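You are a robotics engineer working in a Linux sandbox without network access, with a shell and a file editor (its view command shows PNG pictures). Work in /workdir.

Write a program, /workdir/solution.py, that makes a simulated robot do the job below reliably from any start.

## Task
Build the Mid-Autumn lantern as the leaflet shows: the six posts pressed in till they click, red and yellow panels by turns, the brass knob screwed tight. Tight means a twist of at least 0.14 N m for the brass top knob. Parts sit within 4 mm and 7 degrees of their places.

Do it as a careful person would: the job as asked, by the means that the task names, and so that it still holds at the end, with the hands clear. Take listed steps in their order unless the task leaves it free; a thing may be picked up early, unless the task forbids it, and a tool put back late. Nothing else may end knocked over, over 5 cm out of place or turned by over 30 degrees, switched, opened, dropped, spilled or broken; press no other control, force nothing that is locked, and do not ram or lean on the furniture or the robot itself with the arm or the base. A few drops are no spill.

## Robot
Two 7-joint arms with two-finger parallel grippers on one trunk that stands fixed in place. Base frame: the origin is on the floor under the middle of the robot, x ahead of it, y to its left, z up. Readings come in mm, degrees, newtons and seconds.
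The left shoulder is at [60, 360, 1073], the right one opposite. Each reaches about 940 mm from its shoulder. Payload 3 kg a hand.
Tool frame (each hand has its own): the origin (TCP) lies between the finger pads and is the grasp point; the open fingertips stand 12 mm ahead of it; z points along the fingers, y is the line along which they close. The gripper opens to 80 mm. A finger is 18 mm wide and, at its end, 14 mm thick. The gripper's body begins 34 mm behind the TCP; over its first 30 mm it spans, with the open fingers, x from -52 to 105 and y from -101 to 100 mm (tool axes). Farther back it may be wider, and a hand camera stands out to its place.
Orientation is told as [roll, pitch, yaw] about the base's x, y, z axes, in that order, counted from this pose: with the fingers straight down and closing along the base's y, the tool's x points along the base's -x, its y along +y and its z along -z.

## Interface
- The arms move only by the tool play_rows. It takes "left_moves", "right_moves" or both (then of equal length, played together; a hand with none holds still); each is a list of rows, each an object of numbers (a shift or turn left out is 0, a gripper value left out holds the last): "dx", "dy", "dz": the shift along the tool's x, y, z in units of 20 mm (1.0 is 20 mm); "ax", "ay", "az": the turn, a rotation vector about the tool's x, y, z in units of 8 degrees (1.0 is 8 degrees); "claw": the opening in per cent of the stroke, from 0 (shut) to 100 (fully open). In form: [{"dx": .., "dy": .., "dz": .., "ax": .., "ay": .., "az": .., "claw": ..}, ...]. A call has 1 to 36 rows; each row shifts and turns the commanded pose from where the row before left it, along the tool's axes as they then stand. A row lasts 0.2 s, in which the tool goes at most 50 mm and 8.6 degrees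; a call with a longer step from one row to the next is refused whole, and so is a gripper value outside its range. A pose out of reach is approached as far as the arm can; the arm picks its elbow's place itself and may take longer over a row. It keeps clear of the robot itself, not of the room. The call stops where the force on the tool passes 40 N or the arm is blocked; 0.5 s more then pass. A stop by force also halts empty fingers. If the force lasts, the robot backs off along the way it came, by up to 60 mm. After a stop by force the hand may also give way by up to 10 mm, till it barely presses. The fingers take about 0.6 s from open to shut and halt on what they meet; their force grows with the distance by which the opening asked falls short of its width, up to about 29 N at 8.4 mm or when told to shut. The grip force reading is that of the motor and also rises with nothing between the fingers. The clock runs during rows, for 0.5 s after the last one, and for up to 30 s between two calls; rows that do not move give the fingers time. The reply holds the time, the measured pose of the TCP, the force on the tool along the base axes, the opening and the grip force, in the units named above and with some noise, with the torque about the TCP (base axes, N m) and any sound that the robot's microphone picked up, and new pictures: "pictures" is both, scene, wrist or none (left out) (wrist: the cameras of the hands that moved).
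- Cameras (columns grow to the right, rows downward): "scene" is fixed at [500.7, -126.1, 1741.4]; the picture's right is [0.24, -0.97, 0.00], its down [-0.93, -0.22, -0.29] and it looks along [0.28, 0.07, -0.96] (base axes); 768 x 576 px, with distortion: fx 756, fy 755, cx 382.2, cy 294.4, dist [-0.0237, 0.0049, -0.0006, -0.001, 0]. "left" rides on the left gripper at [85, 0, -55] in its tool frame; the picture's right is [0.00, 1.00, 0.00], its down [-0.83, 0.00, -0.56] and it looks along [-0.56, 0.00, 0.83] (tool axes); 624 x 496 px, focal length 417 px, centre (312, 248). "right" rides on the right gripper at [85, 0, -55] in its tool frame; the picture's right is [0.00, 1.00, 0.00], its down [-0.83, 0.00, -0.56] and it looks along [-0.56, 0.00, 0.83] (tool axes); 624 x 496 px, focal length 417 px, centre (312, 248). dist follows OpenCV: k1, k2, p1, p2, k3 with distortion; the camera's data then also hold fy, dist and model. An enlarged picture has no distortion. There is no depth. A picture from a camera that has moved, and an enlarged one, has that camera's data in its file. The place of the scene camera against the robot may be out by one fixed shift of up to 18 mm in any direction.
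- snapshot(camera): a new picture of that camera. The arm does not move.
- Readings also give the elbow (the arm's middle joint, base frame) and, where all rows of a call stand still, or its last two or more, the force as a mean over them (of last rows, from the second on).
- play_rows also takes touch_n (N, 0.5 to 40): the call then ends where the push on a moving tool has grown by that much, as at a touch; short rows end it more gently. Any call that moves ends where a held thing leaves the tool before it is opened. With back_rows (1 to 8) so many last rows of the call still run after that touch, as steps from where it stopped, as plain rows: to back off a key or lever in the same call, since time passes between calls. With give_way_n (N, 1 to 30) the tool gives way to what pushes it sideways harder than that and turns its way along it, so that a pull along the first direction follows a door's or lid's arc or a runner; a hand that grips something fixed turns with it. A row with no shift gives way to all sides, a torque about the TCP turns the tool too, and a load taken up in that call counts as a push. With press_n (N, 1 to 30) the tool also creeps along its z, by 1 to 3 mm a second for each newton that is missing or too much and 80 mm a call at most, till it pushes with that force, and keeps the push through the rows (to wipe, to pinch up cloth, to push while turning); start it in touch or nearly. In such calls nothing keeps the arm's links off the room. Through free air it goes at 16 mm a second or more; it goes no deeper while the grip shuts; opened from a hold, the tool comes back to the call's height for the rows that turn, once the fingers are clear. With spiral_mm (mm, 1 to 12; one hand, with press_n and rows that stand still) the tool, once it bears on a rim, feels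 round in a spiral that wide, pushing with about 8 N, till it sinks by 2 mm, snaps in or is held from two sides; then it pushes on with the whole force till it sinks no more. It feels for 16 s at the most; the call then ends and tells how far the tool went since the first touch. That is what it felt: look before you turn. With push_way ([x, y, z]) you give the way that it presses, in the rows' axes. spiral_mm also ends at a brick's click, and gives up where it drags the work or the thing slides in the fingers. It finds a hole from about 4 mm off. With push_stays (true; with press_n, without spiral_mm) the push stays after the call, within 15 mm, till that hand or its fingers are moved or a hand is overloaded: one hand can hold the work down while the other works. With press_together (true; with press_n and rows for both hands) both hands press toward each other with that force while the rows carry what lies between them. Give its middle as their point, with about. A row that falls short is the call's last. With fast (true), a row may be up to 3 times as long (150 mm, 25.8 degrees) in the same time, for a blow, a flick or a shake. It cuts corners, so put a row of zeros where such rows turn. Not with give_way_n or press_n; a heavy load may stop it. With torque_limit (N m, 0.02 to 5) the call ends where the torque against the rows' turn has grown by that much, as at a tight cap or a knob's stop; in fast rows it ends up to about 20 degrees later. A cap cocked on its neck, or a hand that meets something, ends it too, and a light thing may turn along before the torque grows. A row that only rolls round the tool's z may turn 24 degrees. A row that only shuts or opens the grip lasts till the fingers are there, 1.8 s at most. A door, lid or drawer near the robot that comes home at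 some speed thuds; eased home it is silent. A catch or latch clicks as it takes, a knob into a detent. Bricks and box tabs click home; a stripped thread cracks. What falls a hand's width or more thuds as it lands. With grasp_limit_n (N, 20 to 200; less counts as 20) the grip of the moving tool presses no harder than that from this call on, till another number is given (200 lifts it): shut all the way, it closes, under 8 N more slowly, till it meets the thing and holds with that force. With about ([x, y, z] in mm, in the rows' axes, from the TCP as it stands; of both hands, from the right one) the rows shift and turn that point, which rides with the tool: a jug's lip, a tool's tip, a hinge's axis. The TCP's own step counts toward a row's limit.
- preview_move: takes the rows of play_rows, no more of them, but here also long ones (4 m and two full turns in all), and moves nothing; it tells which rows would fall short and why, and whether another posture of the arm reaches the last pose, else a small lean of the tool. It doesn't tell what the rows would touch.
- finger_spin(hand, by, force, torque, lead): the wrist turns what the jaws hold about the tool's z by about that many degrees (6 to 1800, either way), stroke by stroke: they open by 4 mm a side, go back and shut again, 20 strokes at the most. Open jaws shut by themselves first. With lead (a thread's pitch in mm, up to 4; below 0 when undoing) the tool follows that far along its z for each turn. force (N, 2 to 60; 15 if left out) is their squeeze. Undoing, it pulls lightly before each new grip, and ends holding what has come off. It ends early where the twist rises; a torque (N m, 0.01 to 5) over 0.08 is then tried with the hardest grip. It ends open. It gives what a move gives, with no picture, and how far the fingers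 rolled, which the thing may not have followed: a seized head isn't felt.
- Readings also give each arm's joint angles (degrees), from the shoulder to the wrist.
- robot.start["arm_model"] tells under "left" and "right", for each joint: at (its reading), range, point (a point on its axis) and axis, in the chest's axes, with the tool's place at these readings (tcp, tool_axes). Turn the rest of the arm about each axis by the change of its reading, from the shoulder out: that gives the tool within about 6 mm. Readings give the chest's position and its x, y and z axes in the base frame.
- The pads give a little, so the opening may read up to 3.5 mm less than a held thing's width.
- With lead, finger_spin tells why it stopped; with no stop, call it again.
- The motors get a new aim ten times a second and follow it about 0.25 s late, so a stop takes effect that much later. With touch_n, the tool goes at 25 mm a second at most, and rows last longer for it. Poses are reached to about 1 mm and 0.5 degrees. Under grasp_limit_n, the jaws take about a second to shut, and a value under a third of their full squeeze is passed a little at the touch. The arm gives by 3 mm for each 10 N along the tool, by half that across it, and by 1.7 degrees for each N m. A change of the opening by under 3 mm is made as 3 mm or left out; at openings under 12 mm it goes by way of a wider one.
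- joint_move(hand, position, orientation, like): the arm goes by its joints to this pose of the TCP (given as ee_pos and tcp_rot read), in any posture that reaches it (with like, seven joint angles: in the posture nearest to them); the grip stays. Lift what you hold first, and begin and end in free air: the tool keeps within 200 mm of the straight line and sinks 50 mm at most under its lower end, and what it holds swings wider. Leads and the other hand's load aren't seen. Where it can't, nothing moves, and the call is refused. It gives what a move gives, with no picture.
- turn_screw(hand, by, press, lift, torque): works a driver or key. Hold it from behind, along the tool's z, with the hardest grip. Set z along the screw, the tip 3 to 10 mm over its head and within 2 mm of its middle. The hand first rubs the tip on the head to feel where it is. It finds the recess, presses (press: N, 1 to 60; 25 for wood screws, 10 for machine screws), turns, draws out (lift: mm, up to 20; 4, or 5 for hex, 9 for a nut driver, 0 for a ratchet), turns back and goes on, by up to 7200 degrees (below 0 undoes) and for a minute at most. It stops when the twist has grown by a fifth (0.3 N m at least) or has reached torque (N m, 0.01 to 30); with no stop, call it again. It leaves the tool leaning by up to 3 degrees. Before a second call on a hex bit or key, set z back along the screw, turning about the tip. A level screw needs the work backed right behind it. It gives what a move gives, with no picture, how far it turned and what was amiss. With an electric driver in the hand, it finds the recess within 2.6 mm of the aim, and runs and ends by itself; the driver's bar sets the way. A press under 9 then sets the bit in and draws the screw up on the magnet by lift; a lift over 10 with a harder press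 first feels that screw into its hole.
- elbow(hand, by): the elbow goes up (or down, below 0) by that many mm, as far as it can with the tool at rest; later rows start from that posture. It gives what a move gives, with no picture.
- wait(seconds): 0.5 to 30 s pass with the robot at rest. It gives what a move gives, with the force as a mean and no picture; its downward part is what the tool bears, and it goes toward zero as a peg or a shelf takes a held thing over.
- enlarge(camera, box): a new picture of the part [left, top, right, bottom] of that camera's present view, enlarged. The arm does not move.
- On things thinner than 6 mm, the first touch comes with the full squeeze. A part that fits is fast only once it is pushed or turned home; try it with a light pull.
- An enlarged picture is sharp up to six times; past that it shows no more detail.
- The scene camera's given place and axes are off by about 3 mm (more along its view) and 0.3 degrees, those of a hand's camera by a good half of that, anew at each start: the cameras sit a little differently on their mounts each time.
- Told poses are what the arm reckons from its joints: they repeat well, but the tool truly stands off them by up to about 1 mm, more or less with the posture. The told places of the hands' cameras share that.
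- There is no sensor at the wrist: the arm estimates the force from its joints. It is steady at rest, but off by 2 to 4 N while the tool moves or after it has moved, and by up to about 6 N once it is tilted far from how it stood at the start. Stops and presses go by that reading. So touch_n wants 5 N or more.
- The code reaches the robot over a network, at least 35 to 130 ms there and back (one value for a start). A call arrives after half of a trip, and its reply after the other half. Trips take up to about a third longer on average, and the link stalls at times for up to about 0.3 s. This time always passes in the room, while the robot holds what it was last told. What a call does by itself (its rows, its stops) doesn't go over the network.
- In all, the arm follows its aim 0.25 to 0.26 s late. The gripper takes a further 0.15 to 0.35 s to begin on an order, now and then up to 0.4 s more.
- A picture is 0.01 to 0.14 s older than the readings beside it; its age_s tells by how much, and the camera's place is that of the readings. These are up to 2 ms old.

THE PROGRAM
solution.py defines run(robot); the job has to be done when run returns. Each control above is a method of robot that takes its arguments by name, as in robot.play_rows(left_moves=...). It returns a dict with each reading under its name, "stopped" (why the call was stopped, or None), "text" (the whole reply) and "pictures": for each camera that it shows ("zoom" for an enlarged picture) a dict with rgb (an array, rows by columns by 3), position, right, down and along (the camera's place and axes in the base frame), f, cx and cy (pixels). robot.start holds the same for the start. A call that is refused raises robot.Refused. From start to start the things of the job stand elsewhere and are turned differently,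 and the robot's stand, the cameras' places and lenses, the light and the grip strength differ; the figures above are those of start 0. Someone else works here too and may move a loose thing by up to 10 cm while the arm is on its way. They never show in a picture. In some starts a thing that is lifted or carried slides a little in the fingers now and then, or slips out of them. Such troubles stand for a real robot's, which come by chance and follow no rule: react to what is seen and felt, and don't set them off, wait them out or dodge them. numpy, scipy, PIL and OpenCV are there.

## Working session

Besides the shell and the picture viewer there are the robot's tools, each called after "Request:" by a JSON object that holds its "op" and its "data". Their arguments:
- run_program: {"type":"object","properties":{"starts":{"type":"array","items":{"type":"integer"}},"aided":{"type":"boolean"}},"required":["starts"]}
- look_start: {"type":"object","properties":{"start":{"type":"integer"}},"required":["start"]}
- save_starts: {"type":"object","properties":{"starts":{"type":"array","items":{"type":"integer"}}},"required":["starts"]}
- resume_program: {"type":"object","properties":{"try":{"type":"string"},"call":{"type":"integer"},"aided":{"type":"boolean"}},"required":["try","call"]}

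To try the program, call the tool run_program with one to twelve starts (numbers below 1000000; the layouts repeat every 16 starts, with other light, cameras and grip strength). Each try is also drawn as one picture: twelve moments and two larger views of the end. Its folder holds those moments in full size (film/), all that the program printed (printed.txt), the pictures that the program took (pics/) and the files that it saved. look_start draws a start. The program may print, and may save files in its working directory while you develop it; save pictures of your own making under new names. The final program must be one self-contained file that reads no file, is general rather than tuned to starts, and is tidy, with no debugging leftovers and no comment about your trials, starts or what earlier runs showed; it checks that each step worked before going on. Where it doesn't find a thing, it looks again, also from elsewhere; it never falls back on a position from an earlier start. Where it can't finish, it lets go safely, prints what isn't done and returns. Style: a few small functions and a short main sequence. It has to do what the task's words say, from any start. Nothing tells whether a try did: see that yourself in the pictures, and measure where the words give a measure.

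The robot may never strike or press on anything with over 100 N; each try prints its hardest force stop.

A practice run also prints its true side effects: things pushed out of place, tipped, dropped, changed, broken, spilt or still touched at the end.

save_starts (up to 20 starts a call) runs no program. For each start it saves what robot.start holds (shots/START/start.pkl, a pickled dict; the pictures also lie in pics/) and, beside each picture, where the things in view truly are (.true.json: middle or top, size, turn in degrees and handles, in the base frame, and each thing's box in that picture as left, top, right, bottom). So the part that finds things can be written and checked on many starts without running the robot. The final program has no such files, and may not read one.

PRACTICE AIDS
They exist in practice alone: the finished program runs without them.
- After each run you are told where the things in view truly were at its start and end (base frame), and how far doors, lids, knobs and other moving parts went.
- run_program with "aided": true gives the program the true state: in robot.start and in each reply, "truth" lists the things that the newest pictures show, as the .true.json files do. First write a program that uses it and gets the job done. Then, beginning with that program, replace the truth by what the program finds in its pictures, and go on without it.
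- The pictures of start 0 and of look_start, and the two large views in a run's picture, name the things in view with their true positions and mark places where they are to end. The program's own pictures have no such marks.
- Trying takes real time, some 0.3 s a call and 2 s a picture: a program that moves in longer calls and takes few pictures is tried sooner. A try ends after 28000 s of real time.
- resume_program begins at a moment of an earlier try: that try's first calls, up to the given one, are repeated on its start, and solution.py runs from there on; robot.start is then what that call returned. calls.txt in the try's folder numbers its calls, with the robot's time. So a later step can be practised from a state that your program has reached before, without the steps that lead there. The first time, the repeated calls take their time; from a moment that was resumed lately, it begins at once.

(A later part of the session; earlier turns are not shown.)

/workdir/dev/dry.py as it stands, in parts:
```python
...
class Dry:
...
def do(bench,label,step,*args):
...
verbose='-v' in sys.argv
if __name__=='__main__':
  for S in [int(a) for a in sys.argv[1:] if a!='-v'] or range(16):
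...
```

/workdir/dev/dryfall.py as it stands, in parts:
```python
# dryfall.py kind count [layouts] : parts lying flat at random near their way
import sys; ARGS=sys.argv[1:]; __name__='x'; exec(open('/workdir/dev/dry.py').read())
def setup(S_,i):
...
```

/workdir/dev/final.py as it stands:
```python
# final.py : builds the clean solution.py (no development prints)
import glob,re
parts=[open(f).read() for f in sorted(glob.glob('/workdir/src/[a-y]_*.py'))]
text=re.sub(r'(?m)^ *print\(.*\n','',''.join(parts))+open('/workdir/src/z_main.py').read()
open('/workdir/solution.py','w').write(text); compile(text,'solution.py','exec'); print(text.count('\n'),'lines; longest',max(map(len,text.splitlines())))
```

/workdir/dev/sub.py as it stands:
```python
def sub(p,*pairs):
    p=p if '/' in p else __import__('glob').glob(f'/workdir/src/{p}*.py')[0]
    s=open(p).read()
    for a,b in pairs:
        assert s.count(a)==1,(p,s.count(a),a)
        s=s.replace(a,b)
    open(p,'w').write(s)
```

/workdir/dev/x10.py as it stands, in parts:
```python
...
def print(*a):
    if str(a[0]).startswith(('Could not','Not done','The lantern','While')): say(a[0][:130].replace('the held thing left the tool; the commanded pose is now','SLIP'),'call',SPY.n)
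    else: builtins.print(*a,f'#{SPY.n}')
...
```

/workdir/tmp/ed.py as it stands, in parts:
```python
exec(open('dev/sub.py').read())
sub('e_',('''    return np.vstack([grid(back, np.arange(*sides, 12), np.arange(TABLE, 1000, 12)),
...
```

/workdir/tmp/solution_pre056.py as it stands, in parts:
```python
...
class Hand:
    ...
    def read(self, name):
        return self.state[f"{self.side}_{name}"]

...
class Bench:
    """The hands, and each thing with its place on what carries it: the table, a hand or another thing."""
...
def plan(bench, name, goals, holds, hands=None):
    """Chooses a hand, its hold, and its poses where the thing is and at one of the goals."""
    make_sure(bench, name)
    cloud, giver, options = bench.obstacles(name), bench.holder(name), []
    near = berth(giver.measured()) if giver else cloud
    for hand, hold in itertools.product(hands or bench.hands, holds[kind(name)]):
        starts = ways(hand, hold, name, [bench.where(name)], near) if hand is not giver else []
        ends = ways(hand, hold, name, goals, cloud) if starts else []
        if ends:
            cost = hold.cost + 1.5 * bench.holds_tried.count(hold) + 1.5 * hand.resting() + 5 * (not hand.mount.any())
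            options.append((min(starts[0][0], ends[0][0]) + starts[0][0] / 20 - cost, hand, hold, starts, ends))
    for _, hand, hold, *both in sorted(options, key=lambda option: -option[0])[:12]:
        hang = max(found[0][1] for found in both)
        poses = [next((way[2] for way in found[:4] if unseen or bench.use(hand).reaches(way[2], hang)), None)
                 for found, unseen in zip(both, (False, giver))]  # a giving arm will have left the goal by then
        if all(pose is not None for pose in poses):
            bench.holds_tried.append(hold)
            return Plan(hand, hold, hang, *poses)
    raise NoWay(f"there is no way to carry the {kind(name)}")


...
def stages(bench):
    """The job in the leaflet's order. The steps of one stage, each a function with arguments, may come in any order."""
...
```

```bash
cd /workdir && cp -r src tmp/src_056 && python - <<'E'
exec(open('dev/sub.py').read())
sub('f_c',("""        if ends:
            cost =""","""        if ends:
            starts.sort(key=lambda way: abs(way[2][3] - ends[0][2][3]) / 100 - way[0])  # the less it swings, the better
            cost ="""))
E
cat > tmp/d1.py <<'E'
import sys
sys.argv=sys.argv[:1]+['-v']+sys.argv[1:]
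src=open('/workdir/dev/dry.py').read().replace("if __name__=='__main__':","if 0:")
exec(src)
for S in [int(a) for a in sys.argv[2:]]:
    R=Dry(); bench=R.bench=Bench(R)
    for i,(label,step) in enumerate(itertools.chain(*(s.items() for s in stages(bench)))):
        verbose=i in (2,3)
        err,short,warn,_=do(bench,label,*step)
        if err or warn: print('  ',S,label,err,warn)
        if i==3: break
E
export OMP_NUM_THREADS=1; (python tmp/d1.py 0 1 2 3 4 5 6 7 > tmp/a.txt & python tmp/d1.py 8 9 10 11 12 13 14 15 > tmp/b.txt; wait); cat tmp/a.txt tmp/b.txt | grep -v "^put on" | cut -c1-200
```

```text
    plan candle left [ 0 79  0 45 16 20  0  0] [6.7, 4.0] [ 673.2  191.3  799.  -135.    45.     0. ] [ 824.4  -41.9  841.  -199.8   45.     0. ]
    plan drum left [ 0 84  0 45 15 20  0  0] [6.7, 4.0] [ 665.  265.  804. -120.   45.    0.] [ 824.4  -41.9  846.  -199.8   45.     0. ]
    plan candle left [ 0 79  0 45 16 20  0  0] [6.7, 4.1] [ 685.6  280.6  799.  -120.    45.     0. ] [ 811.8  -41.2  841.  -196.8   45.     0. ]
    plan drum left [ 0 84  0 45 15 20  0  0] [6.7, 4.1] [ 605.6  241.8  804.  -120.    45.     0. ] [ 811.8  -41.2  846.  -196.8   45.     0. ]
    plan candle left [ 0 79  0 45 16 20  0  0] [6.6, 3.9] [ 679.4  250.   799.  -135.    45.     0. ] [ 810.7  -81.9  841.  -195.6   45.     0. ]
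    plan drum left [ 0 84  0 45 15 20  0  0] [6.6, 3.9] [ 751.3  320.   804.  -135.    45.     0. ] [ 810.7  -81.9  846.  -195.6   45.     0. ]
    plan candle left [ 0 79  0 45 16 20  0  0] [6.7, 4.0] [ 595.  240.  799. -120.   45.    0.] [ 816.3  -44.4  841.  -191.5   45.     0. ]
    plan drum left [ 0 84  0 45 15 20  0  0] [6.6, 4.0] [ 674.4  386.9  804.  -120.    45.     0. ] [ 816.3  -44.4  846.  -191.5   45.     0. ]
    plan candle left [ 0 79  0 45 16 20  0  0] [6.6, 4.2] [ 784.4  386.2  799.  -120.    45.     0. ] [ 814.4  -21.9  841.  -197.3   45.     0. ]
    plan drum left [ 0 84  0 45 15 20  0  0] [6.6, 4.2] [ 656.9  225.   804.  -135.    45.     0. ] [ 814.4  -21.9  846.  -197.3   45.     0. ]
    plan candle left [ 0 79  0 45 16 20  0  0] [6.7, 4.3] [ 632.5  406.9  799.  -105.    45.     0. ] [ 798.7   33.8  841.  -191.3   45.     0. ]
    plan drum left [ 0 84  0 45 15 20  0  0] [6.7, 4.3] [ 743.8  369.4  804.  -120.    45.     0. ] [ 798.7   33.8  846.  -191.3   45.     0. ]
    plan candle right [ 0 79  0 45 16 20  0  0] [6.7, 4.6] [619.3  83.8 799.  165.   45.    0. ] [ 816.3 -137.5  841.   162.7   45.     0. ]
    plan drum right [ 0 84  0 45 15 20  0  0] [6.3, 4.6] [613.1 218.1 804.  195.   45.    0. ] [ 816.3 -137.5  846.   162.7   45.     0. ]
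    plan candle left [ 0 79  0 45 16 20  0  0] [6.7, 0.9] [ 584.3  183.2  799.  -135.    45.     0. ] [ 821.2  -95.   841.  -204.7   45.     0. ]
    plan drum left [ 0 84  0 55 15 20  0  0] [4.9, 1.9] [ 714.3  280.6  804.  -225.    55.     0. ] [ 821.2  -95.   846.  -219.7   55.     0. ]
    plan candle left [ 0 79  0 45 16 20  0  0] [6.6, 4.1] [ 616.3  226.3  799.  -135.    45.     0. ] [ 815.7  -22.5  841.  -190.3   45.     0. ]
    plan drum left [ 0 84  0 45 15 20  0  0] [6.7, 4.1] [ 738.2  340.   804.  -120.    45.     0. ] [ 815.7  -22.5  846.  -190.3   45.     0. ]
    plan candle left [ 0 79  0 45 16 20  0  0] [6.7, 4.1] [ 693.2  316.9  799.  -120.    45.     0. ] [ 818.7  -21.8  841.  -194.3   45.     0. ]
    plan drum left [ 0 84  0 45 15 20  0  0] [6.7, 4.1] [ 640.6  406.2  804.  -105.    45.     0. ] [ 818.7  -21.8  846.  -194.3   45.     0. ]
    plan candle left [ 0 79  0 45 16 20  0  0] [6.7, 4.0] [ 624.4  166.3  799.  -135.    45.     0. ] [ 821.9  -38.7  841.  -195.7   45.     0. ]
    plan drum left [ 0 84  0 45 15 20  0  0] [6.7, 4.0] [ 711.2  381.2  804.  -120.    45.     0. ] [ 821.9  -38.7  846.  -195.7   45.     0. ]
    plan candle left [ 0 79  0 45 16 20  0  0] [6.7, 3.9] [ 660.6  143.8  799.  -135.    45.     0. ] [ 812.5  -72.5  841.  -195.6   45.     0. ]
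    plan drum left [ 0 84  0 45 15 20  0  0] [6.7, 3.9] [ 662.5  283.1  804.  -120.    45.     0. ] [ 812.5  -72.5  846.  -195.6   45.     0. ]
    plan candle left [ 0 79  0 45 16 20  0  0] [6.7, 4.3] [ 784.4  404.4  799.  -120.    45.     0. ] [ 794.3   20.6  841.  -194.3   45.     0. ]
    plan drum left [ 0 84  0 45 15 20  0  0] [6.6, 4.3] [ 630.6  358.8  804.  -120.    45.     0. ] [ 794.3   20.6  846.  -194.3   45.     0. ]
    plan candle left [ 0 79  0 45 16 20  0  0] [6.6, 4.1] [ 666.9  238.7  799.  -135.    45.     0. ] [ 818.1  -31.3  841.  -192.7   45.     0. ]
    plan drum left [ 0 84  0 45 15 20  0  0] [6.7, 4.1] [ 718.2  335.6  804.  -120.    45.     0. ] [ 818.1  -31.3  846.  -192.7   45.     0. ]
    plan candle left [ 0 79  0 45 16 20  0  0] [6.7, -1.1] [ 600.  125.  799. -135.   45.    0.] [ 800.  -136.3  841.  -212.4   45.     0. ]
    plan drum left [ 0 84  0 55 15 20  0  0] [4.8, -0.2] [ 716.8  254.4  804.  -225.    55.     0. ] [ 800.  -136.3  846.  -227.4   55.     0. ]
    plan candle left [ 0 79  0 45 16 20  0  0] [6.6, 4.2] [ 598.1  333.2  799.  -120.    45.     0. ] [ 792.5  -46.2  841.  -190.2   45.     0. ]
    plan drum left [ 0 84  0 45 15 20  0  0] [6.7, 4.2] [ 701.8  401.9  804.  -120.    45.     0. ] [ 792.5  -46.2  846.  -190.2   45.     0. ]
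```

```bash
cd /workdir && python dev/final.py && cp solution.py tmp/solution_057.py && grep -n "print\|open(\|truth" solution.py
```

```text
1625 lines; longest 120
1598:            print(f"Could not {title}: {trouble}.")
1617:            print(f"While withdrawing: {trouble}.")
1625:    print("The lantern is built." if built else f"Not done: {', '.join(itertools.chain(*job))}.")
```

Request:
{"op": "run_program", "data": {"starts": [163,164,165,166,167,168,169,170,171,172,173,174]}}

```text
start 163: the program ran to its end; ended at 1282 s after 532 calls; force stops 0; side effects: none; picture: runs/057_start163/film.png
truly, at the start (base frame, mm): lantern base middle [817.0, -45.0, 822.0], turned -87.0 degrees; red silk panel middle [727.0, -219.0, 790.0], turned -19.0 degrees; yellow silk panel middle [690.0, -325.0, 790.0], turned -19.0 degrees; red silk panel middle [715.0, -253.0, 790.0], turned -19.0 degrees; shadow drum middle [672.0, 384.0, 759.0], turned 96.0 degrees; yellow silk panel middle [678.0, -361.0, 790.0], turned -19.0 degrees; red silk panel middle [703.0, -289.0, 790.0], turned -19.0 degrees; yellow silk panel middle [665.0, -399.0, 790.0], turned -19.0 degrees; green lantern roof middle [805.0, 195.0, 741.0], turned -90.0 degrees; electric candle middle [596.0, 238.0, 762.0], turned -6.0 degrees; six-sided top frame middle [640.0, 90.0, 727.0], turned -80.0 degrees; bamboo post middle [863.0, -194.0, 797.0], turned -14.0 degrees; bamboo post middle [853.0, -235.0, 797.0], turned -14.0 degrees; bamboo post middle [842.0, -275.0, 797.0], turned -14.0 degrees; bamboo post middle [832.0, -316.0, 797.0], turned -14.0 degrees; bamboo post middle [822.0, -357.0, 797.0], turned -14.0 degrees
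truly, at the end (base frame, mm): lantern base middle [817.0, -44.0, 822.0], turned -87.0 degrees; red silk panel middle [727.0, -219.0, 790.0], turned -19.0 degrees; yellow silk panel middle [690.0, -325.0, 790.0], turned -19.0 degrees; red silk panel middle [715.0, -253.0, 790.0], turned -19.0 degrees; shadow drum middle [817.0, -44.0, 797.0], turned 66.0 degrees; yellow silk panel middle [678.0, -361.0, 790.0], turned -19.0 degrees; red silk panel middle [703.0, -289.0, 790.0], turned -19.0 degrees; yellow silk panel middle [665.0, -399.0, 790.0], turned -19.0 degrees; green lantern roof middle [805.0, 195.0, 741.0], turned -90.0 degrees; electric candle middle [817.0, -43.0, 778.0], turned -122.0 degrees; six-sided top frame middle [628.0, 99.0, 727.0], turned -61.0 degrees; bamboo post middle [863.0, -194.0, 797.0], turned -14.0 degrees; bamboo post middle [853.0, -235.0, 797.0], turned -14.0 degrees; bamboo post middle [842.0, -275.0, 797.0], turned -14.0 degrees; bamboo post middle [832.0, -316.0, 797.0], turned -14.0 degrees; bamboo post middle [822.0, -357.0, 797.0], turned -14.0 degrees
Could not bring the base within reach: it is not between the fingers.
Could not bring the base within reach: the fingers met something on the way down.
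Could not bring the base within reach: the fingers met something on the way down.
Could not bring the base within reach: the fingers met something on the way down.
Could not bring the base within reach: the fingers met something on the way down.
Could not bring the base within reach: the fingers met something on the way down.
Could not bring the base within reach: the fingers met something on the way down.
Could not bring the base within reach: the fingers met something on the way down.
Not done: bring the base within reach, check the right camera, press in post 1, press in post 2, press in post 3, press in post 4, press in post 5, press in post 6, slide in panel 1, slide in panel 2, slide in panel 3, slide in panel 4, slide in panel 5, slide in panel 6, put on the frame, put on the roof, screw the knob tight.

start 164: the program ran to its end; ended at 1294 s after 695 calls; force stops 0; side effects: none; picture: runs/057_start164/film.png
truly, at the start (base frame, mm): lantern base middle [815.0, -23.0, 822.0], turned -92.0 degrees; red silk panel middle [676.0, -141.0, 790.0], turned -19.0 degrees; yellow silk panel middle [640.0, -247.0, 790.0], turned -19.0 degrees; red silk panel middle [665.0, -175.0, 790.0], turned -19.0 degrees; shadow drum middle [655.0, 227.0, 759.0], turned -7.0 degrees; yellow silk panel middle [628.0, -283.0, 790.0], turned -19.0 degrees; red silk panel middle [653.0, -211.0, 790.0], turned -19.0 degrees; yellow silk panel middle [615.0, -321.0, 790.0], turned -19.0 degrees; green lantern roof middle [805.0, 195.0, 741.0], turned -90.0 degrees; electric candle middle [783.0, 384.0, 762.0], turned -22.0 degrees; six-sided top frame middle [628.0, 50.0, 727.0], turned 6.0 degrees; bamboo post middle [863.0, -195.0, 797.0], turned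 -11.0 degrees; bamboo post middle [855.0, -237.0, 797.0], turned -11.0 degrees; bamboo post middle [847.0, -278.0, 797.0], turned -11.0 degrees; bamboo post middle [839.0, -319.0, 797.0], turned -11.0 degrees; bamboo post middle [832.0, -360.0, 797.0], turned -11.0 degrees
truly, at the end (base frame, mm): lantern base middle [634.0, -11.0, 822.0], turned -147.0 degrees; yellow silk panel middle [696.0, -8.0, 794.0], turned -87.0 degrees; red silk panel middle [668.0, -63.0, 794.0], turned -147.0 degrees; shadow drum middle [634.0, -12.0, 797.0], turned -103.0 degrees; red silk panel middle [662.0, 44.0, 794.0], turned -27.0 degrees; green lantern roof middle [634.0, -12.0, 891.0], turned -156.0 degrees; electric candle middle [633.0, -12.0, 778.0], turned -124.0 degrees; six-sided top frame middle [633.0, -11.0, 863.0], turned -147.0 degrees; bamboo post middle [691.0, 26.0, 802.0], turned -132.0 degrees; bamboo post middle [694.0, -42.0, 802.0], turned -177.0 degrees; bamboo post middle [637.0, -79.0, 802.0], turned -102.0 degrees; brass top knob middle [634.0, -11.0, 928.0], turned -44.0 degrees; toffee middle [612.0, -540.0, 728.0], turned -90.0 degrees; black lead middle [632.0, 512.0, 723.0]; nougat middle [696.0, -540.0, 728.0], turned -90.0 degrees; black plug middle [721.0, 466.0, 726.0], turned -90.0 degrees
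The lantern is built.

start 165: the program ran to its end; ended at 1328 s after 696 calls; force stops 0; side effects: none; picture: runs/057_start165/film.png
truly, at the start (base frame, mm): lantern base middle [802.0, 35.0, 822.0], turned -86.0 degrees; red silk panel middle [636.0, -138.0, 790.0], turned 0.0 degrees; yellow silk panel middle [635.0, -250.0, 790.0], turned 0.0 degrees; red silk panel middle [635.0, -174.0, 790.0], turned 0.0 degrees; shadow drum middle [747.0, 374.0, 759.0], turned -13.0 degrees; yellow silk panel middle [635.0, -288.0, 790.0], turned 0.0 degrees; red silk panel middle [635.0, -212.0, 790.0], turned 0.0 degrees; yellow silk panel middle [635.0, -328.0, 790.0], turned 0.0 degrees; green lantern roof middle [805.0, 245.0, 741.0], turned -90.0 degrees; electric candle middle [632.0, 411.0, 762.0], turned -35.0 degrees; six-sided top frame middle [635.0, 139.0, 727.0], turned 92.0 degrees; bamboo post middle [750.0, -140.0, 797.0], turned 30.0 degrees; bamboo post middle [771.0, -176.0, 797.0], turned 30.0 degrees; bamboo post middle [792.0, -212.0, 797.0], turned 30.0 degrees; bamboo post middle [813.0, -249.0, 797.0], turned 30.0 degrees; bamboo post middle [834.0, -285.0, 797.0], turned 30.0 degrees
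truly, at the end (base frame, mm): lantern base middle [635.0, -11.0, 822.0], turned -87.0 degrees; red silk panel middle [605.0, 35.0, 794.0], turned -147.0 degrees; yellow silk panel middle [573.0, -15.0, 794.0], turned -87.0 degrees; red silk panel middle [607.0, -67.0, 794.0], turned -27.0 degrees; shadow drum middle [635.0, -11.0, 797.0], turned -39.0 degrees; yellow silk panel middle [670.0, -63.0, 794.0], turned 33.0 degrees; green lantern roof middle [636.0, -11.0, 891.0], turned -107.0 degrees; electric candle middle [636.0, -11.0, 778.0], turned -92.0 degrees; six-sided top frame middle [636.0, -11.0, 863.0], turned 33.0 degrees; bamboo post middle [639.0, -79.0, 802.0], turned 18.0 degrees; bamboo post middle [578.0, -48.0, 802.0], turned 18.0 degrees; bamboo post middle [575.0, 20.0, 802.0], turned 18.0 degrees; bamboo post middle [696.0, -42.0, 802.0], turned 123.0 degrees; brass top knob middle [635.0, -11.0, 928.0], turned 16.0 degrees; toffee middle [612.0, -490.0, 728.0], turned -90.0 degrees; black lead middle [632.0, 562.0, 723.0]
The lantern is built.

start 166: the program ran to its end; ended at 1225 s after 655 calls; force stops 0; side effects: none; picture: runs/057_start166/film.png
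truly, at the start (base frame, mm): lantern base middle [818.0, -138.0, 822.0], turned -92.0 degrees; red silk panel middle [687.0, -274.0, 790.0], turned -18.0 degrees; yellow silk panel middle [653.0, -380.0, 790.0], turned -18.0 degrees; red silk panel middle [676.0, -308.0, 790.0], turned -18.0 degrees; shadow drum middle [612.0, 216.0, 759.0], turned 99.0 degrees; yellow silk panel middle [641.0, -416.0, 790.0], turned -18.0 degrees; red silk panel middle [664.0, -344.0, 790.0], turned -18.0 degrees; yellow silk panel middle [628.0, -454.0, 790.0], turned -18.0 degrees; green lantern roof middle [805.0, 95.0, 741.0], turned -90.0 degrees; electric candle middle [618.0, 82.0, 762.0], turned 127.0 degrees; six-sided top frame middle [652.0, -44.0, 727.0], turned -90.0 degrees; bamboo post middle [792.0, -267.0, 797.0], turned 0.0 degrees; bamboo post middle [792.0, -309.0, 797.0], turned 0.0 degrees; bamboo post middle [792.0, -351.0, 797.0], turned 0.0 degrees; bamboo post middle [792.0, -393.0, 797.0], turned 0.0 degrees; bamboo post middle [792.0, -435.0, 797.0], turned 0.0 degrees
truly, at the end (base frame, mm): lantern base middle [636.0, -101.0, 822.0], turned 107.0 degrees; yellow silk panel middle [681.0, -144.0, 794.0], turned -133.0 degrees; red silk panel middle [622.0, -162.0, 794.0], turned 167.0 degrees; shadow drum middle [635.0, -101.0, 797.0], turned -94.0 degrees; yellow silk panel middle [648.0, -47.0, 794.0], turned 167.0 degrees; red silk panel middle [590.0, -59.0, 794.0], turned -133.0 degrees; yellow silk panel middle [576.0, -119.0, 794.0], turned 107.0 degrees; green lantern roof middle [636.0, -101.0, 891.0], turned 89.0 degrees; electric candle middle [635.0, -101.0, 778.0], turned -36.0 degrees; six-sided top frame middle [636.0, -102.0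, 863.0], turned 47.0 degrees; bamboo post middle [570.0, -85.0, 802.0], turned -179.0 degrees; bamboo post middle [617.0, -36.0, 802.0], turned -179.0 degrees; bamboo post middle [683.0, -51.0, 802.0], turned -179.0 degrees; bamboo post middle [655.0, -166.0, 802.0], turned -178.0 degrees; bamboo post middle [589.0, -150.0, 802.0], turned -178.0 degrees; brass top knob middle [636.0, -101.0, 928.0], turned -135.0 degrees
The lantern is built.

start 167: the program ran to its end; ended at 1285 s after 686 calls; force stops 0; side effects: none; picture: runs/057_start167/film.png
truly, at the start (base frame, mm): lantern base middle [822.0, -95.0, 822.0], turned -85.0 degrees; red silk panel middle [667.0, -301.0, 790.0], turned 17.0 degrees; yellow silk panel middle [699.0, -408.0, 790.0], turned 17.0 degrees; red silk panel middle [677.0, -335.0, 790.0], turned 17.0 degrees; shadow drum middle [718.0, 284.0, 759.0], turned 148.0 degrees; yellow silk panel middle [710.0, -445.0, 790.0], turned 17.0 degrees; red silk panel middle [688.0, -372.0, 790.0], turned 17.0 degrees; yellow silk panel middle [721.0, -483.0, 790.0], turned 17.0 degrees; green lantern roof middle [805.0, 145.0, 741.0], turned -90.0 degrees; electric candle middle [586.0, 184.0, 762.0], turned 128.0 degrees; six-sided top frame middle [631.0, 47.0, 727.0], turned -86.0 degrees; bamboo post middle [841.0, -221.0, 797.0], turned 0.0 degrees; bamboo post middle [842.0, -263.0, 797.0], turned 0.0 degrees; bamboo post middle [842.0, -305.0, 797.0], turned 0.0 degrees; bamboo post middle [842.0, -347.0, 797.0], turned 0.0 degrees; bamboo post middle [843.0, -389.0, 797.0], turned 0.0 degrees
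truly, at the end (base frame, mm): lantern base middle [634.0, -103.0, 822.0], turned 42.0 degrees; red silk panel middle [695.0, -90.0, 794.0], turned 102.0 degrees; yellow silk panel middle [651.0, -50.0, 794.0], turned 162.0 degrees; red silk panel middle [596.0, -62.0, 794.0], turned 42.0 degrees; shadow drum middle [634.0, -103.0, 797.0], turned -90.0 degrees; yellow silk panel middle [676.0, -149.0, 794.0], turned 42.0 degrees; red silk panel middle [615.0, -162.0, 794.0], turned 162.0 degrees; yellow silk panel middle [580.0, -115.0, 794.0], turned 102.0 degrees; green lantern roof middle [634.0, -104.0, 891.0], turned 27.0 degrees; electric candle middle [634.0, -103.0, 778.0], turned 170.0 degrees; six-sided top frame middle [633.0, -103.0, 863.0], turned -18.0 degrees; bamboo post middle [685.0, -57.0, 802.0], turned 147.0 degrees; bamboo post middle [698.0, -124.0, 802.0], turned 73.0 degrees; bamboo post middle [648.0, -169.0, 802.0], turned 73.0 degrees; bamboo post middle [583.0, -148.0, 802.0], turned 73.0 degrees; bamboo post middle [569.0, -82.0, 802.0], turned 103.0 degrees
The lantern is built.

start 168: the program ran to its end; ended at 1369 s after 705 calls; force stops 0; side effects: none; picture: runs/057_start168/film.png
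truly, at the start (base frame, mm): lantern base middle [821.0, -21.0, 822.0], turned -85.0 degrees; red silk panel middle [667.0, -126.0, 790.0], turned 5.0 degrees; yellow silk panel middle [677.0, -238.0, 790.0], turned 5.0 degrees; red silk panel middle [670.0, -162.0, 790.0], turned 5.0 degrees; shadow drum middle [741.0, 347.0, 759.0], turned 46.0 degrees; yellow silk panel middle [680.0, -275.0, 790.0], turned 5.0 degrees; red silk panel middle [673.0, -200.0, 790.0], turned 5.0 degrees; yellow silk panel middle [683.0, -315.0, 790.0], turned 5.0 degrees; green lantern roof middle [790.0, 192.0, 741.0], turned -83.0 degrees; electric candle middle [617.0, 229.0, 762.0], turned 157.0 degrees; six-sided top frame middle [610.0, 50.0, 727.0], turned 93.0 degrees; bamboo post middle [767.0, -213.0, 797.0], turned 8.0 degrees; bamboo post middle [773.0, -255.0, 797.0], turned 8.0 degrees; bamboo post middle [779.0, -296.0, 797.0], turned 8.0 degrees; bamboo post middle [785.0, -338.0, 797.0], turned 8.0 degrees; bamboo post middle [792.0, -380.0, 797.0], turned 8.0 degrees
truly, at the end (base frame, mm): lantern base middle [630.0, 3.0, 822.0], turned 46.0 degrees; shadow drum middle [631.0, 2.0, 797.0], turned 156.0 degrees; red silk panel middle [616.0, -58.0, 794.0], turned 166.0 degrees; yellow silk panel middle [577.0, -13.0, 794.0], turned 106.0 degrees; green lantern roof middle [631.0, 3.0, 891.0], turned 38.0 degrees; electric candle middle [631.0, 3.0, 778.0], turned -110.0 degrees; six-sided top frame middle [631.0, 3.0, 863.0], turned 166.0 degrees; bamboo post middle [583.0, -46.0, 802.0], turned 151.0 degrees; toffee middle [612.0, -540.0, 728.0], turned -90.0 degrees; black lead middle [632.0, 512.0, 723.0]; nougat middle [696.0, -540.0, 728.0], turned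 -90.0 degrees; black plug middle [721.0, 466.0, 726.0], turned -90.0 degrees; black plug middle [720.0, 558.0, 725.0], turned -90.0 degrees
The lantern is built.

start 169: the program ran to its end; ended at 1265 s after 678 calls; force stops 0; side effects: none; picture: runs/057_start169/film.png
truly, at the start (base frame, mm): lantern base middle [820.0, -20.0, 822.0], turned -89.0 degrees; red silk panel middle [664.0, -170.0, 790.0], turned -7.0 degrees; yellow silk panel middle [649.0, -281.0, 790.0], turned -7.0 degrees; red silk panel middle [659.0, -205.0, 790.0], turned -7.0 degrees; shadow drum middle [639.0, 410.0, 759.0], turned 101.0 degrees; yellow silk panel middle [644.0, -318.0, 790.0], turned -7.0 degrees; red silk panel middle [654.0, -243.0, 790.0], turned -7.0 degrees; yellow silk panel middle [639.0, -358.0, 790.0], turned -7.0 degrees; green lantern roof middle [805.0, 195.0, 741.0], turned -90.0 degrees; electric candle middle [693.0, 316.0, 762.0], turned 148.0 degrees; six-sided top frame middle [655.0, 75.0, 727.0], turned -90.0 degrees; bamboo post middle [762.0, -216.0, 797.0], turned 22.0 degrees; bamboo post middle [778.0, -255.0, 797.0], turned 22.0 degrees; bamboo post middle [793.0, -294.0, 797.0], turned 22.0 degrees; bamboo post middle [809.0, -333.0, 797.0], turned 22.0 degrees; bamboo post middle [825.0, -372.0, 797.0], turned 22.0 degrees
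truly, at the end (base frame, mm): lantern base middle [633.0, -43.0, 822.0], turned 52.0 degrees; shadow drum middle [632.0, -43.0, 797.0], turned -176.0 degrees; green lantern roof middle [632.0, -43.0, 891.0], turned 41.0 degrees; electric candle middle [632.0, -43.0, 778.0], turned -114.0 degrees; six-sided top frame middle [633.0, -43.0, 863.0], turned -68.0 degrees; bamboo post middle [658.0, -106.0, 802.0], turned 157.0 degrees; brass top knob middle [633.0, -43.0, 928.0], turned -168.0 degrees; toffee middle [612.0, -540.0, 728.0], turned -90.0 degrees; black lead middle [632.0, 512.0, 723.0]; nougat middle [696.0, -540.0, 728.0], turned -90.0 degrees; black plug middle [721.0, 466.0, 726.0], turned -90.0 degrees; panel rack middle [651.0, -259.0, 736.0], turned -98.0 degrees; black plug middle [720.0, 558.0, 725.0], turned -90.0 degrees
The lantern is built.

start 170: the program ran to its end; ended at 1279 s after 685 calls; force stops 0; side effects: none; picture: runs/057_start170/film.png
truly, at the start (base frame, mm): lantern base middle [822.0, -39.0, 822.0], turned -91.0 degrees; red silk panel middle [649.0, -221.0, 790.0], turned 18.0 degrees; yellow silk panel middle [684.0, -327.0, 790.0], turned 18.0 degrees; red silk panel middle [660.0, -255.0, 790.0], turned 18.0 degrees; shadow drum middle [714.0, 381.0, 759.0], turned -73.0 degrees; yellow silk panel middle [695.0, -363.0, 790.0], turned 18.0 degrees; red silk panel middle [672.0, -291.0, 790.0], turned 18.0 degrees; yellow silk panel middle [708.0, -401.0, 790.0], turned 18.0 degrees; green lantern roof middle [805.0, 195.0, 741.0], turned -90.0 degrees; electric candle middle [624.0, 165.0, 762.0], turned 69.0 degrees; six-sided top frame middle [643.0, 35.0, 727.0], turned -82.0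 degrees; bamboo post middle [822.0, -179.0, 797.0], turned 2.0 degrees; bamboo post middle [823.0, -221.0, 797.0], turned 2.0 degrees; bamboo post middle [824.0, -263.0, 797.0], turned 2.0 degrees; bamboo post middle [825.0, -305.0, 797.0], turned 2.0 degrees; bamboo post middle [826.0, -347.0, 797.0], turned 2.0 degrees
truly, at the end (base frame, mm): lantern base middle [634.0, -93.0, 822.0], turned 33.0 degrees; red silk panel middle [607.0, -149.0, 794.0], turned -27.0 degrees; shadow drum middle [635.0, -93.0, 797.0], turned 8.0 degrees; yellow silk panel middle [665.0, -139.0, 794.0], turned 33.0 degrees; green lantern roof middle [635.0, -93.0, 891.0], turned 0.0 degrees; electric candle middle [635.0, -92.0, 778.0], turned 147.0 degrees; six-sided top frame middle [634.0, -93.0, 863.0], turned -27.0 degrees; bamboo post middle [695.0, -123.0, 802.0], turned 123.0 degrees; bamboo post middle [638.0, -160.0, 802.0], turned 48.0 degrees; bamboo post middle [578.0, -130.0, 802.0], turned 48.0 degrees; brass top knob middle [634.0, -93.0, 928.0], turned -172.0 degrees; toffee middle [612.0, -540.0, 728.0], turned -90.0 degrees; black lead middle [632.0, 512.0, 723.0]; nougat middle [696.0, -540.0, 728.0], turned -90.0 degrees; panel rack middle [677.0, -308.0, 736.0], turned -72.0 degrees; black plug middle [721.0, 466.0, 726.0], turned -90.0 degrees
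The lantern is built.

start 171: the program ran to its end; ended at 1213 s after 668 calls; force stops 0; side effects: none; picture: runs/057_start171/film.png
truly, at the start (base frame, mm): lantern base middle [816.0, -74.0, 822.0], turned -90.0 degrees; red silk panel middle [683.0, -251.0, 790.0], turned -10.0 degrees; yellow silk panel middle [664.0, -362.0, 790.0], turned -10.0 degrees; red silk panel middle [677.0, -287.0, 790.0], turned -10.0 degrees; shadow drum middle [666.0, 279.0, 759.0], turned 52.0 degrees; yellow silk panel middle [658.0, -399.0, 790.0], turned -10.0 degrees; red silk panel middle [671.0, -324.0, 790.0], turned -10.0 degrees; yellow silk panel middle [651.0, -439.0, 790.0], turned -10.0 degrees; green lantern roof middle [805.0, 145.0, 741.0], turned -90.0 degrees; electric candle middle [662.0, 142.0, 762.0], turned -82.0 degrees; six-sided top frame middle [652.0, 19.0, 727.0], turned -88.0 degrees; bamboo post middle [786.0, -250.0, 797.0], turned 8.0 degrees; bamboo post middle [791.0, -292.0, 797.0], turned 8.0 degrees; bamboo post middle [797.0, -334.0, 797.0], turned 8.0 degrees; bamboo post middle [802.0, -375.0, 797.0], turned 8.0 degrees; bamboo post middle [808.0, -417.0, 797.0], turned 8.0 degrees
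truly, at the end (base frame, mm): lantern base middle [633.0, -96.0, 822.0], turned 69.0 degrees; yellow silk panel middle [590.0, -132.0, 794.0], turned 129.0 degrees; red silk panel middle [642.0, -151.0, 794.0], turned -171.0 degrees; shadow drum middle [633.0, -96.0, 797.0], turned 157.0 degrees; yellow silk panel middle [685.0, -116.0, 794.0], turned 69.0 degrees; green lantern roof middle [633.0, -97.0, 891.0], turned 46.0 degrees; electric candle middle [633.0, -97.0, 778.0], turned 79.0 degrees; six-sided top frame middle [633.0, -97.0, 863.0], turned 9.0 degrees; bamboo post middle [676.0, -149.0, 802.0], turned 174.0 degrees; bamboo post middle [609.0, -160.0, 802.0], turned 174.0 degrees; brass top knob middle [633.0, -96.0, 928.0], turned -135.0 degrees; black lead middle [632.0, 462.0, 723.0]; toffee middle [612.0, -590.0, 728.0], turned -90.0 degrees; panel rack middle [667.0, -343.0, 736.0], turned -100.0 degrees; black plug middle [721.0, 416.0, 726.0], turned -90.0 degrees; black plug middle [720.0, 508.0, 725.0], turned -90.0 degrees
The lantern is built.

start 172: the program ran to its end; ended at 1459 s after 751 calls; force stops 0; side effects: none; picture: runs/057_start172/film.png
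truly, at the start (base frame, mm): lantern base middle [797.0, 20.0, 822.0], turned -89.0 degrees; red silk panel middle [601.0, -121.0, 790.0], turned -2.0 degrees; yellow silk panel middle [597.0, -233.0, 790.0], turned -2.0 degrees; red silk panel middle [600.0, -157.0, 790.0], turned -2.0 degrees; shadow drum middle [628.0, 359.0, 759.0], turned 5.0 degrees; yellow silk panel middle [595.0, -271.0, 790.0], turned -2.0 degrees; red silk panel middle [599.0, -195.0, 790.0], turned -2.0 degrees; yellow silk panel middle [594.0, -311.0, 790.0], turned -2.0 degrees; green lantern roof middle [805.0, 245.0, 741.0], turned -90.0 degrees; electric candle middle [784.0, 406.0, 762.0], turned 96.0 degrees; six-sided top frame middle [626.0, 141.0, 727.0], turned -97.0 degrees; bamboo post middle [747.0, -154.0, 797.0], turned 9.0 degrees; bamboo post middle [753.0, -195.0, 797.0], turned 9.0 degrees; bamboo post middle [759.0, -237.0, 797.0], turned 9.0 degrees; bamboo post middle [766.0, -278.0, 797.0], turned 9.0 degrees; bamboo post middle [772.0, -320.0, 797.0], turned 9.0 degrees
truly, at the end (base frame, mm): lantern base middle [634.0, 1.0, 822.0], turned 28.0 degrees; green lantern roof middle [634.0, 1.0, 891.0], turned 8.0 degrees; six-sided top frame middle [635.0, 1.0, 863.0], turned -32.0 degrees; brass top knob middle [634.0, 1.0, 928.0], turned 173.0 degrees; toffee middle [612.0, -490.0, 728.0], turned -90.0 degrees; black lead middle [632.0, 562.0, 723.0]; nougat middle [696.0, -490.0, 728.0], turned -90.0 degrees; black plug middle [721.0, 516.0, 726.0], turned -90.0 degrees; panel rack middle [598.0, -213.0, 736.0], turned -92.0 degrees
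Could not bring the base within reach: it is not between the fingers.
The lantern is built.

start 173: the program ran to its end; ended at 1259 s after 669 calls; force stops 0; side effects: none; picture: runs/057_start173/film.png
truly, at the start (base frame, mm): lantern base middle [819.0, -35.0, 822.0], turned -88.0 degrees; red silk panel middle [658.0, -117.0, 790.0], turned 3.0 degrees; yellow silk panel middle [664.0, -229.0, 790.0], turned 3.0 degrees; red silk panel middle [660.0, -153.0, 790.0], turned 3.0 degrees; shadow drum middle [723.0, 336.0, 759.0], turned 1.0 degrees; yellow silk panel middle [665.0, -267.0, 790.0], turned 3.0 degrees; red silk panel middle [662.0, -191.0, 790.0], turned 3.0 degrees; yellow silk panel middle [667.0, -307.0, 790.0], turned 3.0 degrees; green lantern roof middle [805.0, 195.0, 741.0], turned -90.0 degrees; electric candle middle [668.0, 238.0, 762.0], turned -3.0 degrees; six-sided top frame middle [637.0, 107.0, 727.0], turned -98.0 degrees; bamboo post middle [768.0, -162.0, 797.0], turned 1.0 degrees; bamboo post middle [769.0, -204.0, 797.0], turned 1.0 degrees; bamboo post middle [769.0, -246.0, 797.0], turned 1.0 degrees; bamboo post middle [770.0, -288.0, 797.0], turned 1.0 degrees; bamboo post middle [771.0, -330.0, 797.0], turned 1.0 degrees
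truly, at the end (base frame, mm): lantern base middle [630.0, 11.0, 822.0], turned 123.0 degrees; red silk panel middle [584.0, -19.0, 794.0], turned -57.0 degrees; shadow drum middle [631.0, 12.0, 797.0], turned 170.0 degrees; yellow silk panel middle [581.0, 36.0, 794.0], turned -117.0 degrees; red silk panel middle [686.0, -16.0, 794.0], turned -117.0 degrees; yellow silk panel middle [634.0, -44.0, 794.0], turned -177.0 degrees; green lantern roof middle [631.0, 11.0, 891.0], turned 113.0 degrees; electric candle middle [631.0, 12.0, 778.0], turned -163.0 degrees; six-sided top frame middle [631.0, 11.0, 863.0], turned 63.0 degrees; bamboo post middle [698.0, 15.0, 802.0], turned -132.0 degrees; bamboo post middle [668.0, -45.0, 802.0], turned -132.0 degrees; bamboo post middle [600.0, -49.0, 802.0], turned 168.0 degrees; bamboo post middle [562.0, 7.0, 802.0], turned 168.0 degrees; brass top knob middle [630.0, 11.0, 928.0], turned -130.0 degrees; toffee middle [612.0, -540.0, 728.0], turned -90.0 degrees; black lead middle [632.0, 512.0, 723.0]
The lantern is built.

start 174: the program ran to its end; ended at 1313 s after 692 calls; force stops 0; side effects: none; picture: runs/057_start174/film.png
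truly, at the start (base frame, mm): lantern base middle [802.0, -133.0, 822.0], turned -77.0 degrees; red silk panel middle [647.0, -321.0, 790.0], turned 24.0 degrees; yellow silk panel middle [692.0, -423.0, 790.0], turned 24.0 degrees; red silk panel middle [661.0, -353.0, 790.0], turned 24.0 degrees; shadow drum middle [717.0, 260.0, 759.0], turned -53.0 degrees; yellow silk panel middle [708.0, -457.0, 790.0], turned 24.0 degrees; red silk panel middle [677.0, -388.0, 790.0], turned 24.0 degrees; yellow silk panel middle [724.0, -494.0, 790.0], turned 24.0 degrees; green lantern roof middle [794.0, 113.0, 741.0], turned -89.0 degrees; electric candle middle [603.0, 127.0, 762.0], turned -150.0 degrees; six-sided top frame middle [617.0, -48.0, 727.0], turned 86.0 degrees; bamboo post middle [834.0, -278.0, 797.0], turned -1.0 degrees; bamboo post middle [834.0, -320.0, 797.0], turned -1.0 degrees; bamboo post middle [833.0, -362.0, 797.0], turned -1.0 degrees; bamboo post middle [832.0, -404.0, 797.0], turned -1.0 degrees; bamboo post middle [832.0, -446.0, 797.0], turned -1.0 degrees
truly, at the end (base frame, mm): lantern base middle [631.0, -103.0, 822.0], turned 36.0 degrees; red silk panel middle [686.0, -97.0, 794.0], turned 96.0 degrees; shadow drum middle [631.0, -103.0, 797.0], turned 64.0 degrees; red silk panel middle [609.0, -154.0, 794.0], turned 156.0 degrees; yellow silk panel middle [668.0, -153.0, 794.0], turned -144.0 degrees; green lantern roof middle [631.0, -104.0, 891.0], turned 18.0 degrees; electric candle middle [632.0, -104.0, 778.0], turned -109.0 degrees; six-sided top frame middle [632.0, -103.0, 863.0], turned -24.0 degrees; bamboo post middle [693.0, -131.0, 802.0], turned -158.0 degrees; bamboo post middle [638.0, -171.0, 802.0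], turned 66.0 degrees; bamboo post middle [576.0, -143.0, 802.0], turned 81.0 degrees; brass top knob middle [631.0, -103.0, 928.0], turned -173.0 degrees; black lead middle [632.0, 412.0, 723.0]; panel rack middle [684.0, -405.0, 736.0], turned -66.0 degrees; toffee middle [612.0, -640.0, 728.0], turned -90.0 degrees; black plug middle [720.0, 458.0, 725.0], turned -90.0 degrees
The lantern is built.
```

View /workdir/runs/057_start163/film.png

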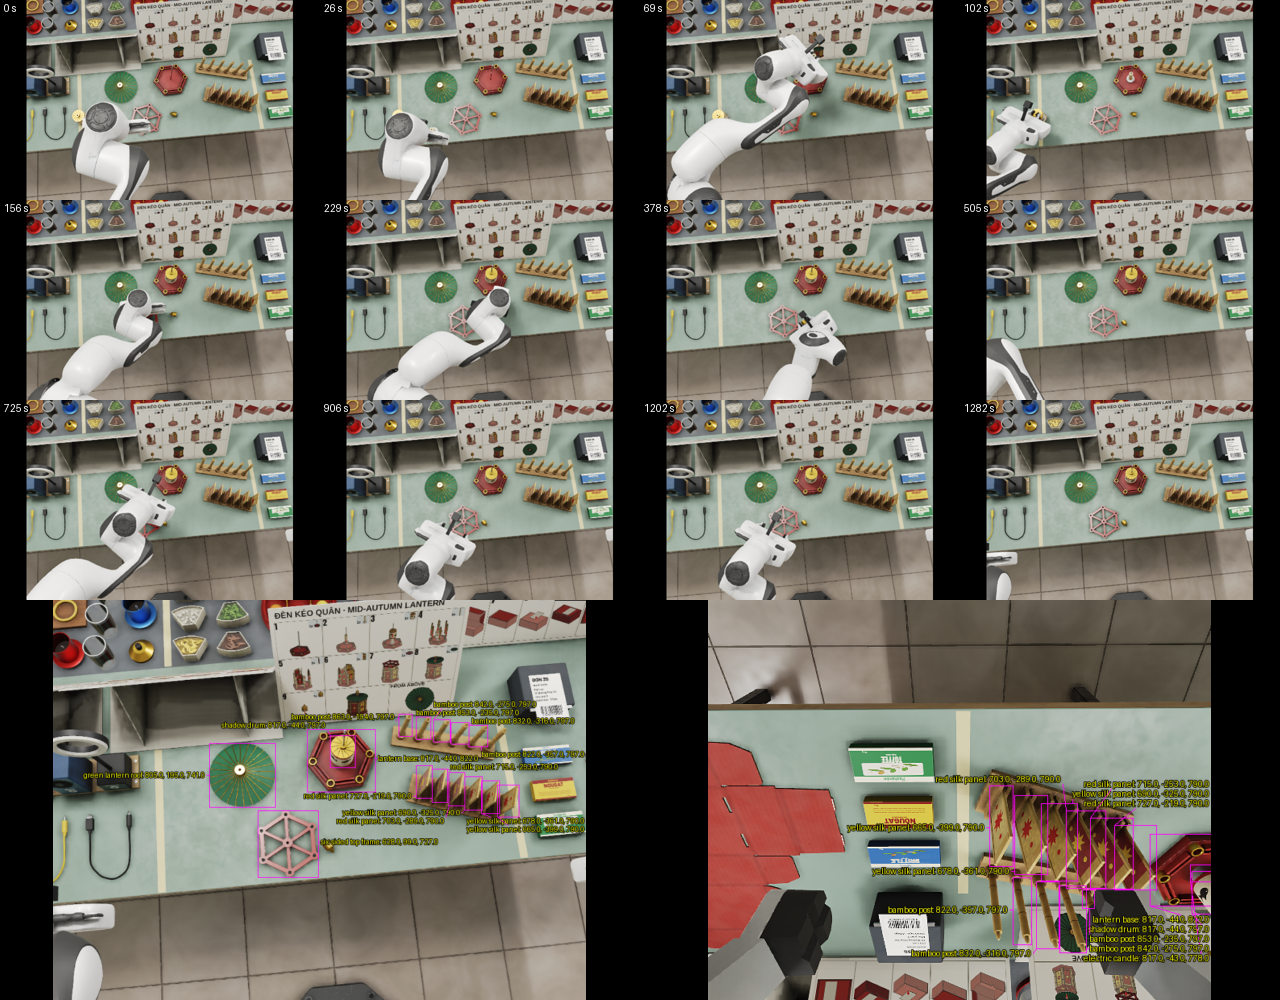

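```bash
cd /workdir && ls runs/057_start163; ls runs/057_start163/pics | wc -l; sed -n 60,200p runs/057_start163/calls.txt | cut -c1-170; cat dev/raw.py
```

```text
calls.txt
film
film.png
pics
printed.txt
solution.py
220
60 109.3 s play_rows
61 110.8 s play_rows
62 112.4 s play_rows
63 113.8 s play_rows
64 115.2 s play_rows
65 117.0 s play_rows
66 124.2 s play_rows
67 126.4 s play_rows
68 128.0 s play_rows
69 128.1 s enlarge
70 128.3 s enlarge
71 129.1 s preview_move
72 129.2 s preview_move
73 136.9 s play_rows
74 137.8 s play_rows
75 137.8 s enlarge
76 139.6 s play_rows
77 148.2 s play_rows
78 150.5 s play_rows
79 152.1 s play_rows
80 153.5 s play_rows
81 153.7 s preview_move
82 155.3 s play_rows
83 156.4 s play_rows
84 158.5 s play_rows
85 160.5 s play_rows
86 162.7 s play_rows
87 162.9 s preview_move
88 170.7 s play_rows
89 171.7 s play_rows
90 173.8 s play_rows
91 173.9 s enlarge
92 174.0 s preview_move
93 175.8 s play_rows
94 177.0 s play_rows
95 177.1 s enlarge
96 177.2 s preview_move
97 179.0 s play_rows
98 180.2 s play_rows
99 180.3 s enlarge
100 180.4 s preview_move
101 182.3 s play_rows
102 183.4 s play_rows
103 183.5 s enlarge
104 213.6 s preview_move
105 213.7 s preview_move
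106 218.7 s play_rows
107 220.3 s play_rows
108 228.8 s play_rows
109 231.1 s play_rows
110 232.9 s play_rows
111 234.5 s play_rows
112 236.7 s play_rows
113 240.9 s play_rows
114 242.9 s play_rows
115 244.1 s play_rows
116 244.2 s snapshot
117 246.4 s play_rows
118 247.6 s play_rows
119 247.7 s snapshot
120 250.9 s play_rows
121 253.9 s play_rows
122 255.8 s play_rows
123 255.9 s snapshot
124 258.1 s play_rows
125 259.3 s play_rows
126 259.4 s snapshot
127 260.6 s preview_move
128 268.4 s play_rows
129 269.8 s play_rows
130 271.0 s play_rows
131 271.1 s snapshot
132 271.2 s preview_move
133 273.0 s play_rows
134 274.2 s play_rows
135 274.3 s snapshot
136 274.4 s preview_move
137 276.2 s play_rows
138 277.4 s play_rows
139 277.5 s snapshot
140 277.6 s preview_move
141 279.4 s play_rows
142 280.6 s play_rows
143 280.8 s snapshot
144 311.0 s preview_move
145 312.8 s play_rows
146 314.0 s play_rows
147 314.1 s enlarge
148 314.2 s preview_move
149 316.2 s play_rows
150 317.4 s play_rows
151 317.5 s enlarge
152 317.6 s preview_move
153 319.4 s play_rows
154 320.6 s play_rows
155 320.7 s enlarge
156 320.9 s preview_move
157 322.7 s play_rows
158 323.9 s play_rows
159 323.9 s enlarge
160 353.3 s play_rows
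161 354.1 s play_rows
162 359.3 s joint_move
163 359.4 s preview_move
164 359.5 s preview_move
165 366.5 s play_rows
166 367.7 s play_rows
167 369.7 s play_rows
168 378.1 s play_rows
169 380.2 s play_rows
170 381.2 s play_rows
171 382.8 s play_rows
172 385.1 s play_rows
173 391.8 s play_rows
174 393.7 s play_rows
175 394.9 s play_rows
176 394.9 s snapshot
177 397.2 s play_rows
178 398.4 s play_rows
179 398.5 s snapshot
180 401.3 s play_rows
181 404.7 s play_rows
182 406.3 s play_rows
183 406.4 s snapshot
184 408.6 s play_rows
185 409.8 s play_rows
186 409.9 s snapshot
187 411.1 s preview_move
188 418.9 s play_rows
189 420.5 s play_rows
190 421.7 s play_rows
191 421.8 s snapshot
192 421.9 s preview_move
193 423.7 s play_rows
194 424.9 s play_rows
195 425.0 s snapshot
196 425.1 s preview_move
197 426.9 s play_rows
198 428.1 s play_rows
199 428.2 s snapshot
200 428.3 s preview_move
# raw.py cols scale run:a-b ... : the pictures of a clean run between two numbers
import sys,glob,cv2,numpy as np
from PIL import Image
cols,sc=int(sys.argv[1]),float(sys.argv[2]); ims=[]
for a in sys.argv[3:]:
    run,r=a.split(':'); lo,hi=map(int,r.split('-'))
    for f in sorted(glob.glob(f'/workdir/runs/{run.replace("_","_start")}/pics/*.png'),key=lambda f:int(f.split('/')[-1].split('_')[0])):
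        n=int(f.split('/')[-1].split('_')[0])
        if lo<=n<=hi:
            im=cv2.resize(np.array(Image.open(f).convert('RGB')),(int(624*sc),int(496*sc)),interpolation=cv2.INTER_AREA); cv2.putText(im,f'{run[-3:]} {f.split("/")[-1][:-4]}',(4,16),0,.5,(0,0,255),1); ims.append(im)
while len(ims)%cols: ims.append(ims[0]*0)
Image.fromarray(np.vstack([np.hstack(ims[i:i+cols]) for i in range(0,len(ims),cols)])).save('/workdir/tmp/m.png')
```

```bash
cd /workdir && ls runs/057_start163/pics | head -70 | tr '\n' ' '; python dev/raw.py 4 0.5 057_163:19-43
```

```text
000_left.json 000_left.png 000_right.json 000_right.png 000_scene.json 000_scene.png 005_right.json 005_right.png 008_right.json 008_right.png 013_left.json 013_left.png 017_left.json 017_left.png 020_zoom.json 020_zoom.png 022_zoom.json 022_zoom.png 025_zoom.json 025_zoom.png 027_zoom.json 027_zoom.png 032_zoom.json 032_zoom.png 043_zoom.json 043_zoom.png 044_zoom.json 044_zoom.png 056_zoom.json 056_zoom.png 057_zoom.json 057_zoom.png 062_zoom.json 062_zoom.png 073_zoom.json 073_zoom.png 074_zoom.json 074_zoom.png 086_zoom.json 086_zoom.png 087_zoom.json 087_zoom.png 093_zoom.json 093_zoom.png 112_zoom.json 112_zoom.png 116_zoom.json 116_zoom.png 121_zoom.json 121_zoom.png 125_zoom.json 125_zoom.png 141_right.json 141_right.png 144_right.json 144_right.png 149_left.json 149_left.png 152_left.json 152_left.png 158_left.json 158_left.png 162_left.json 162_left.png 166_left.json 166_left.png 170_left.json 170_left.png 175_zoom.json 175_zoom.png 
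```

View /workdir/tmp/m.png

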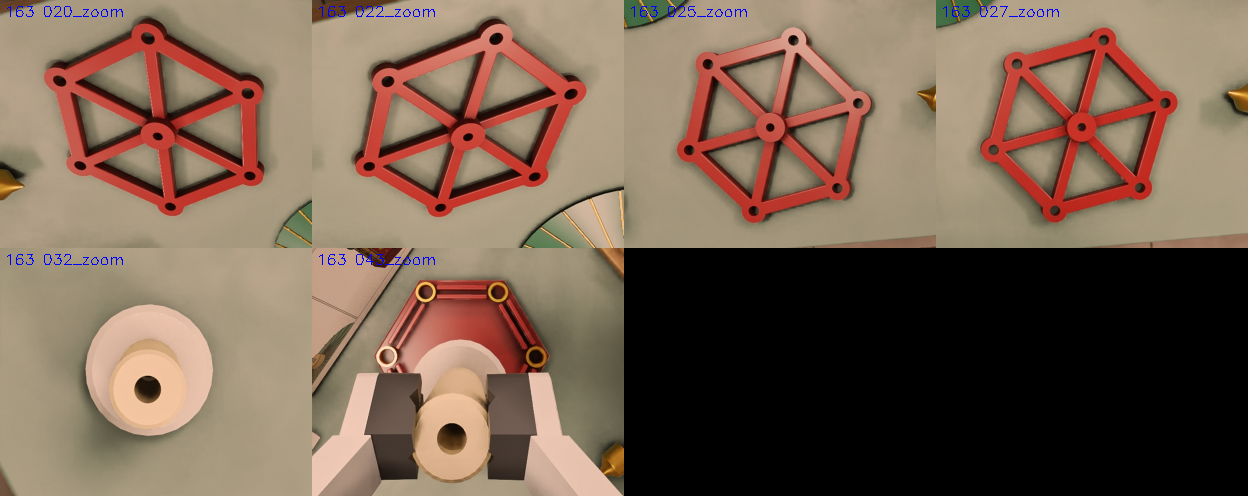

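```bash
cd /workdir && python dev/raw.py 4 0.5 057_163:93-125 057_163:158-190; ls runs/057_start163/film
```

```text
00_0s.png
01_26s.png
02_69s.png
03_102s.png
04_156s.png
05_229s.png
06_378s.png
07_505s.png
08_725s.png
09_906s.png
10_1202s.png
11_1282s.png
```

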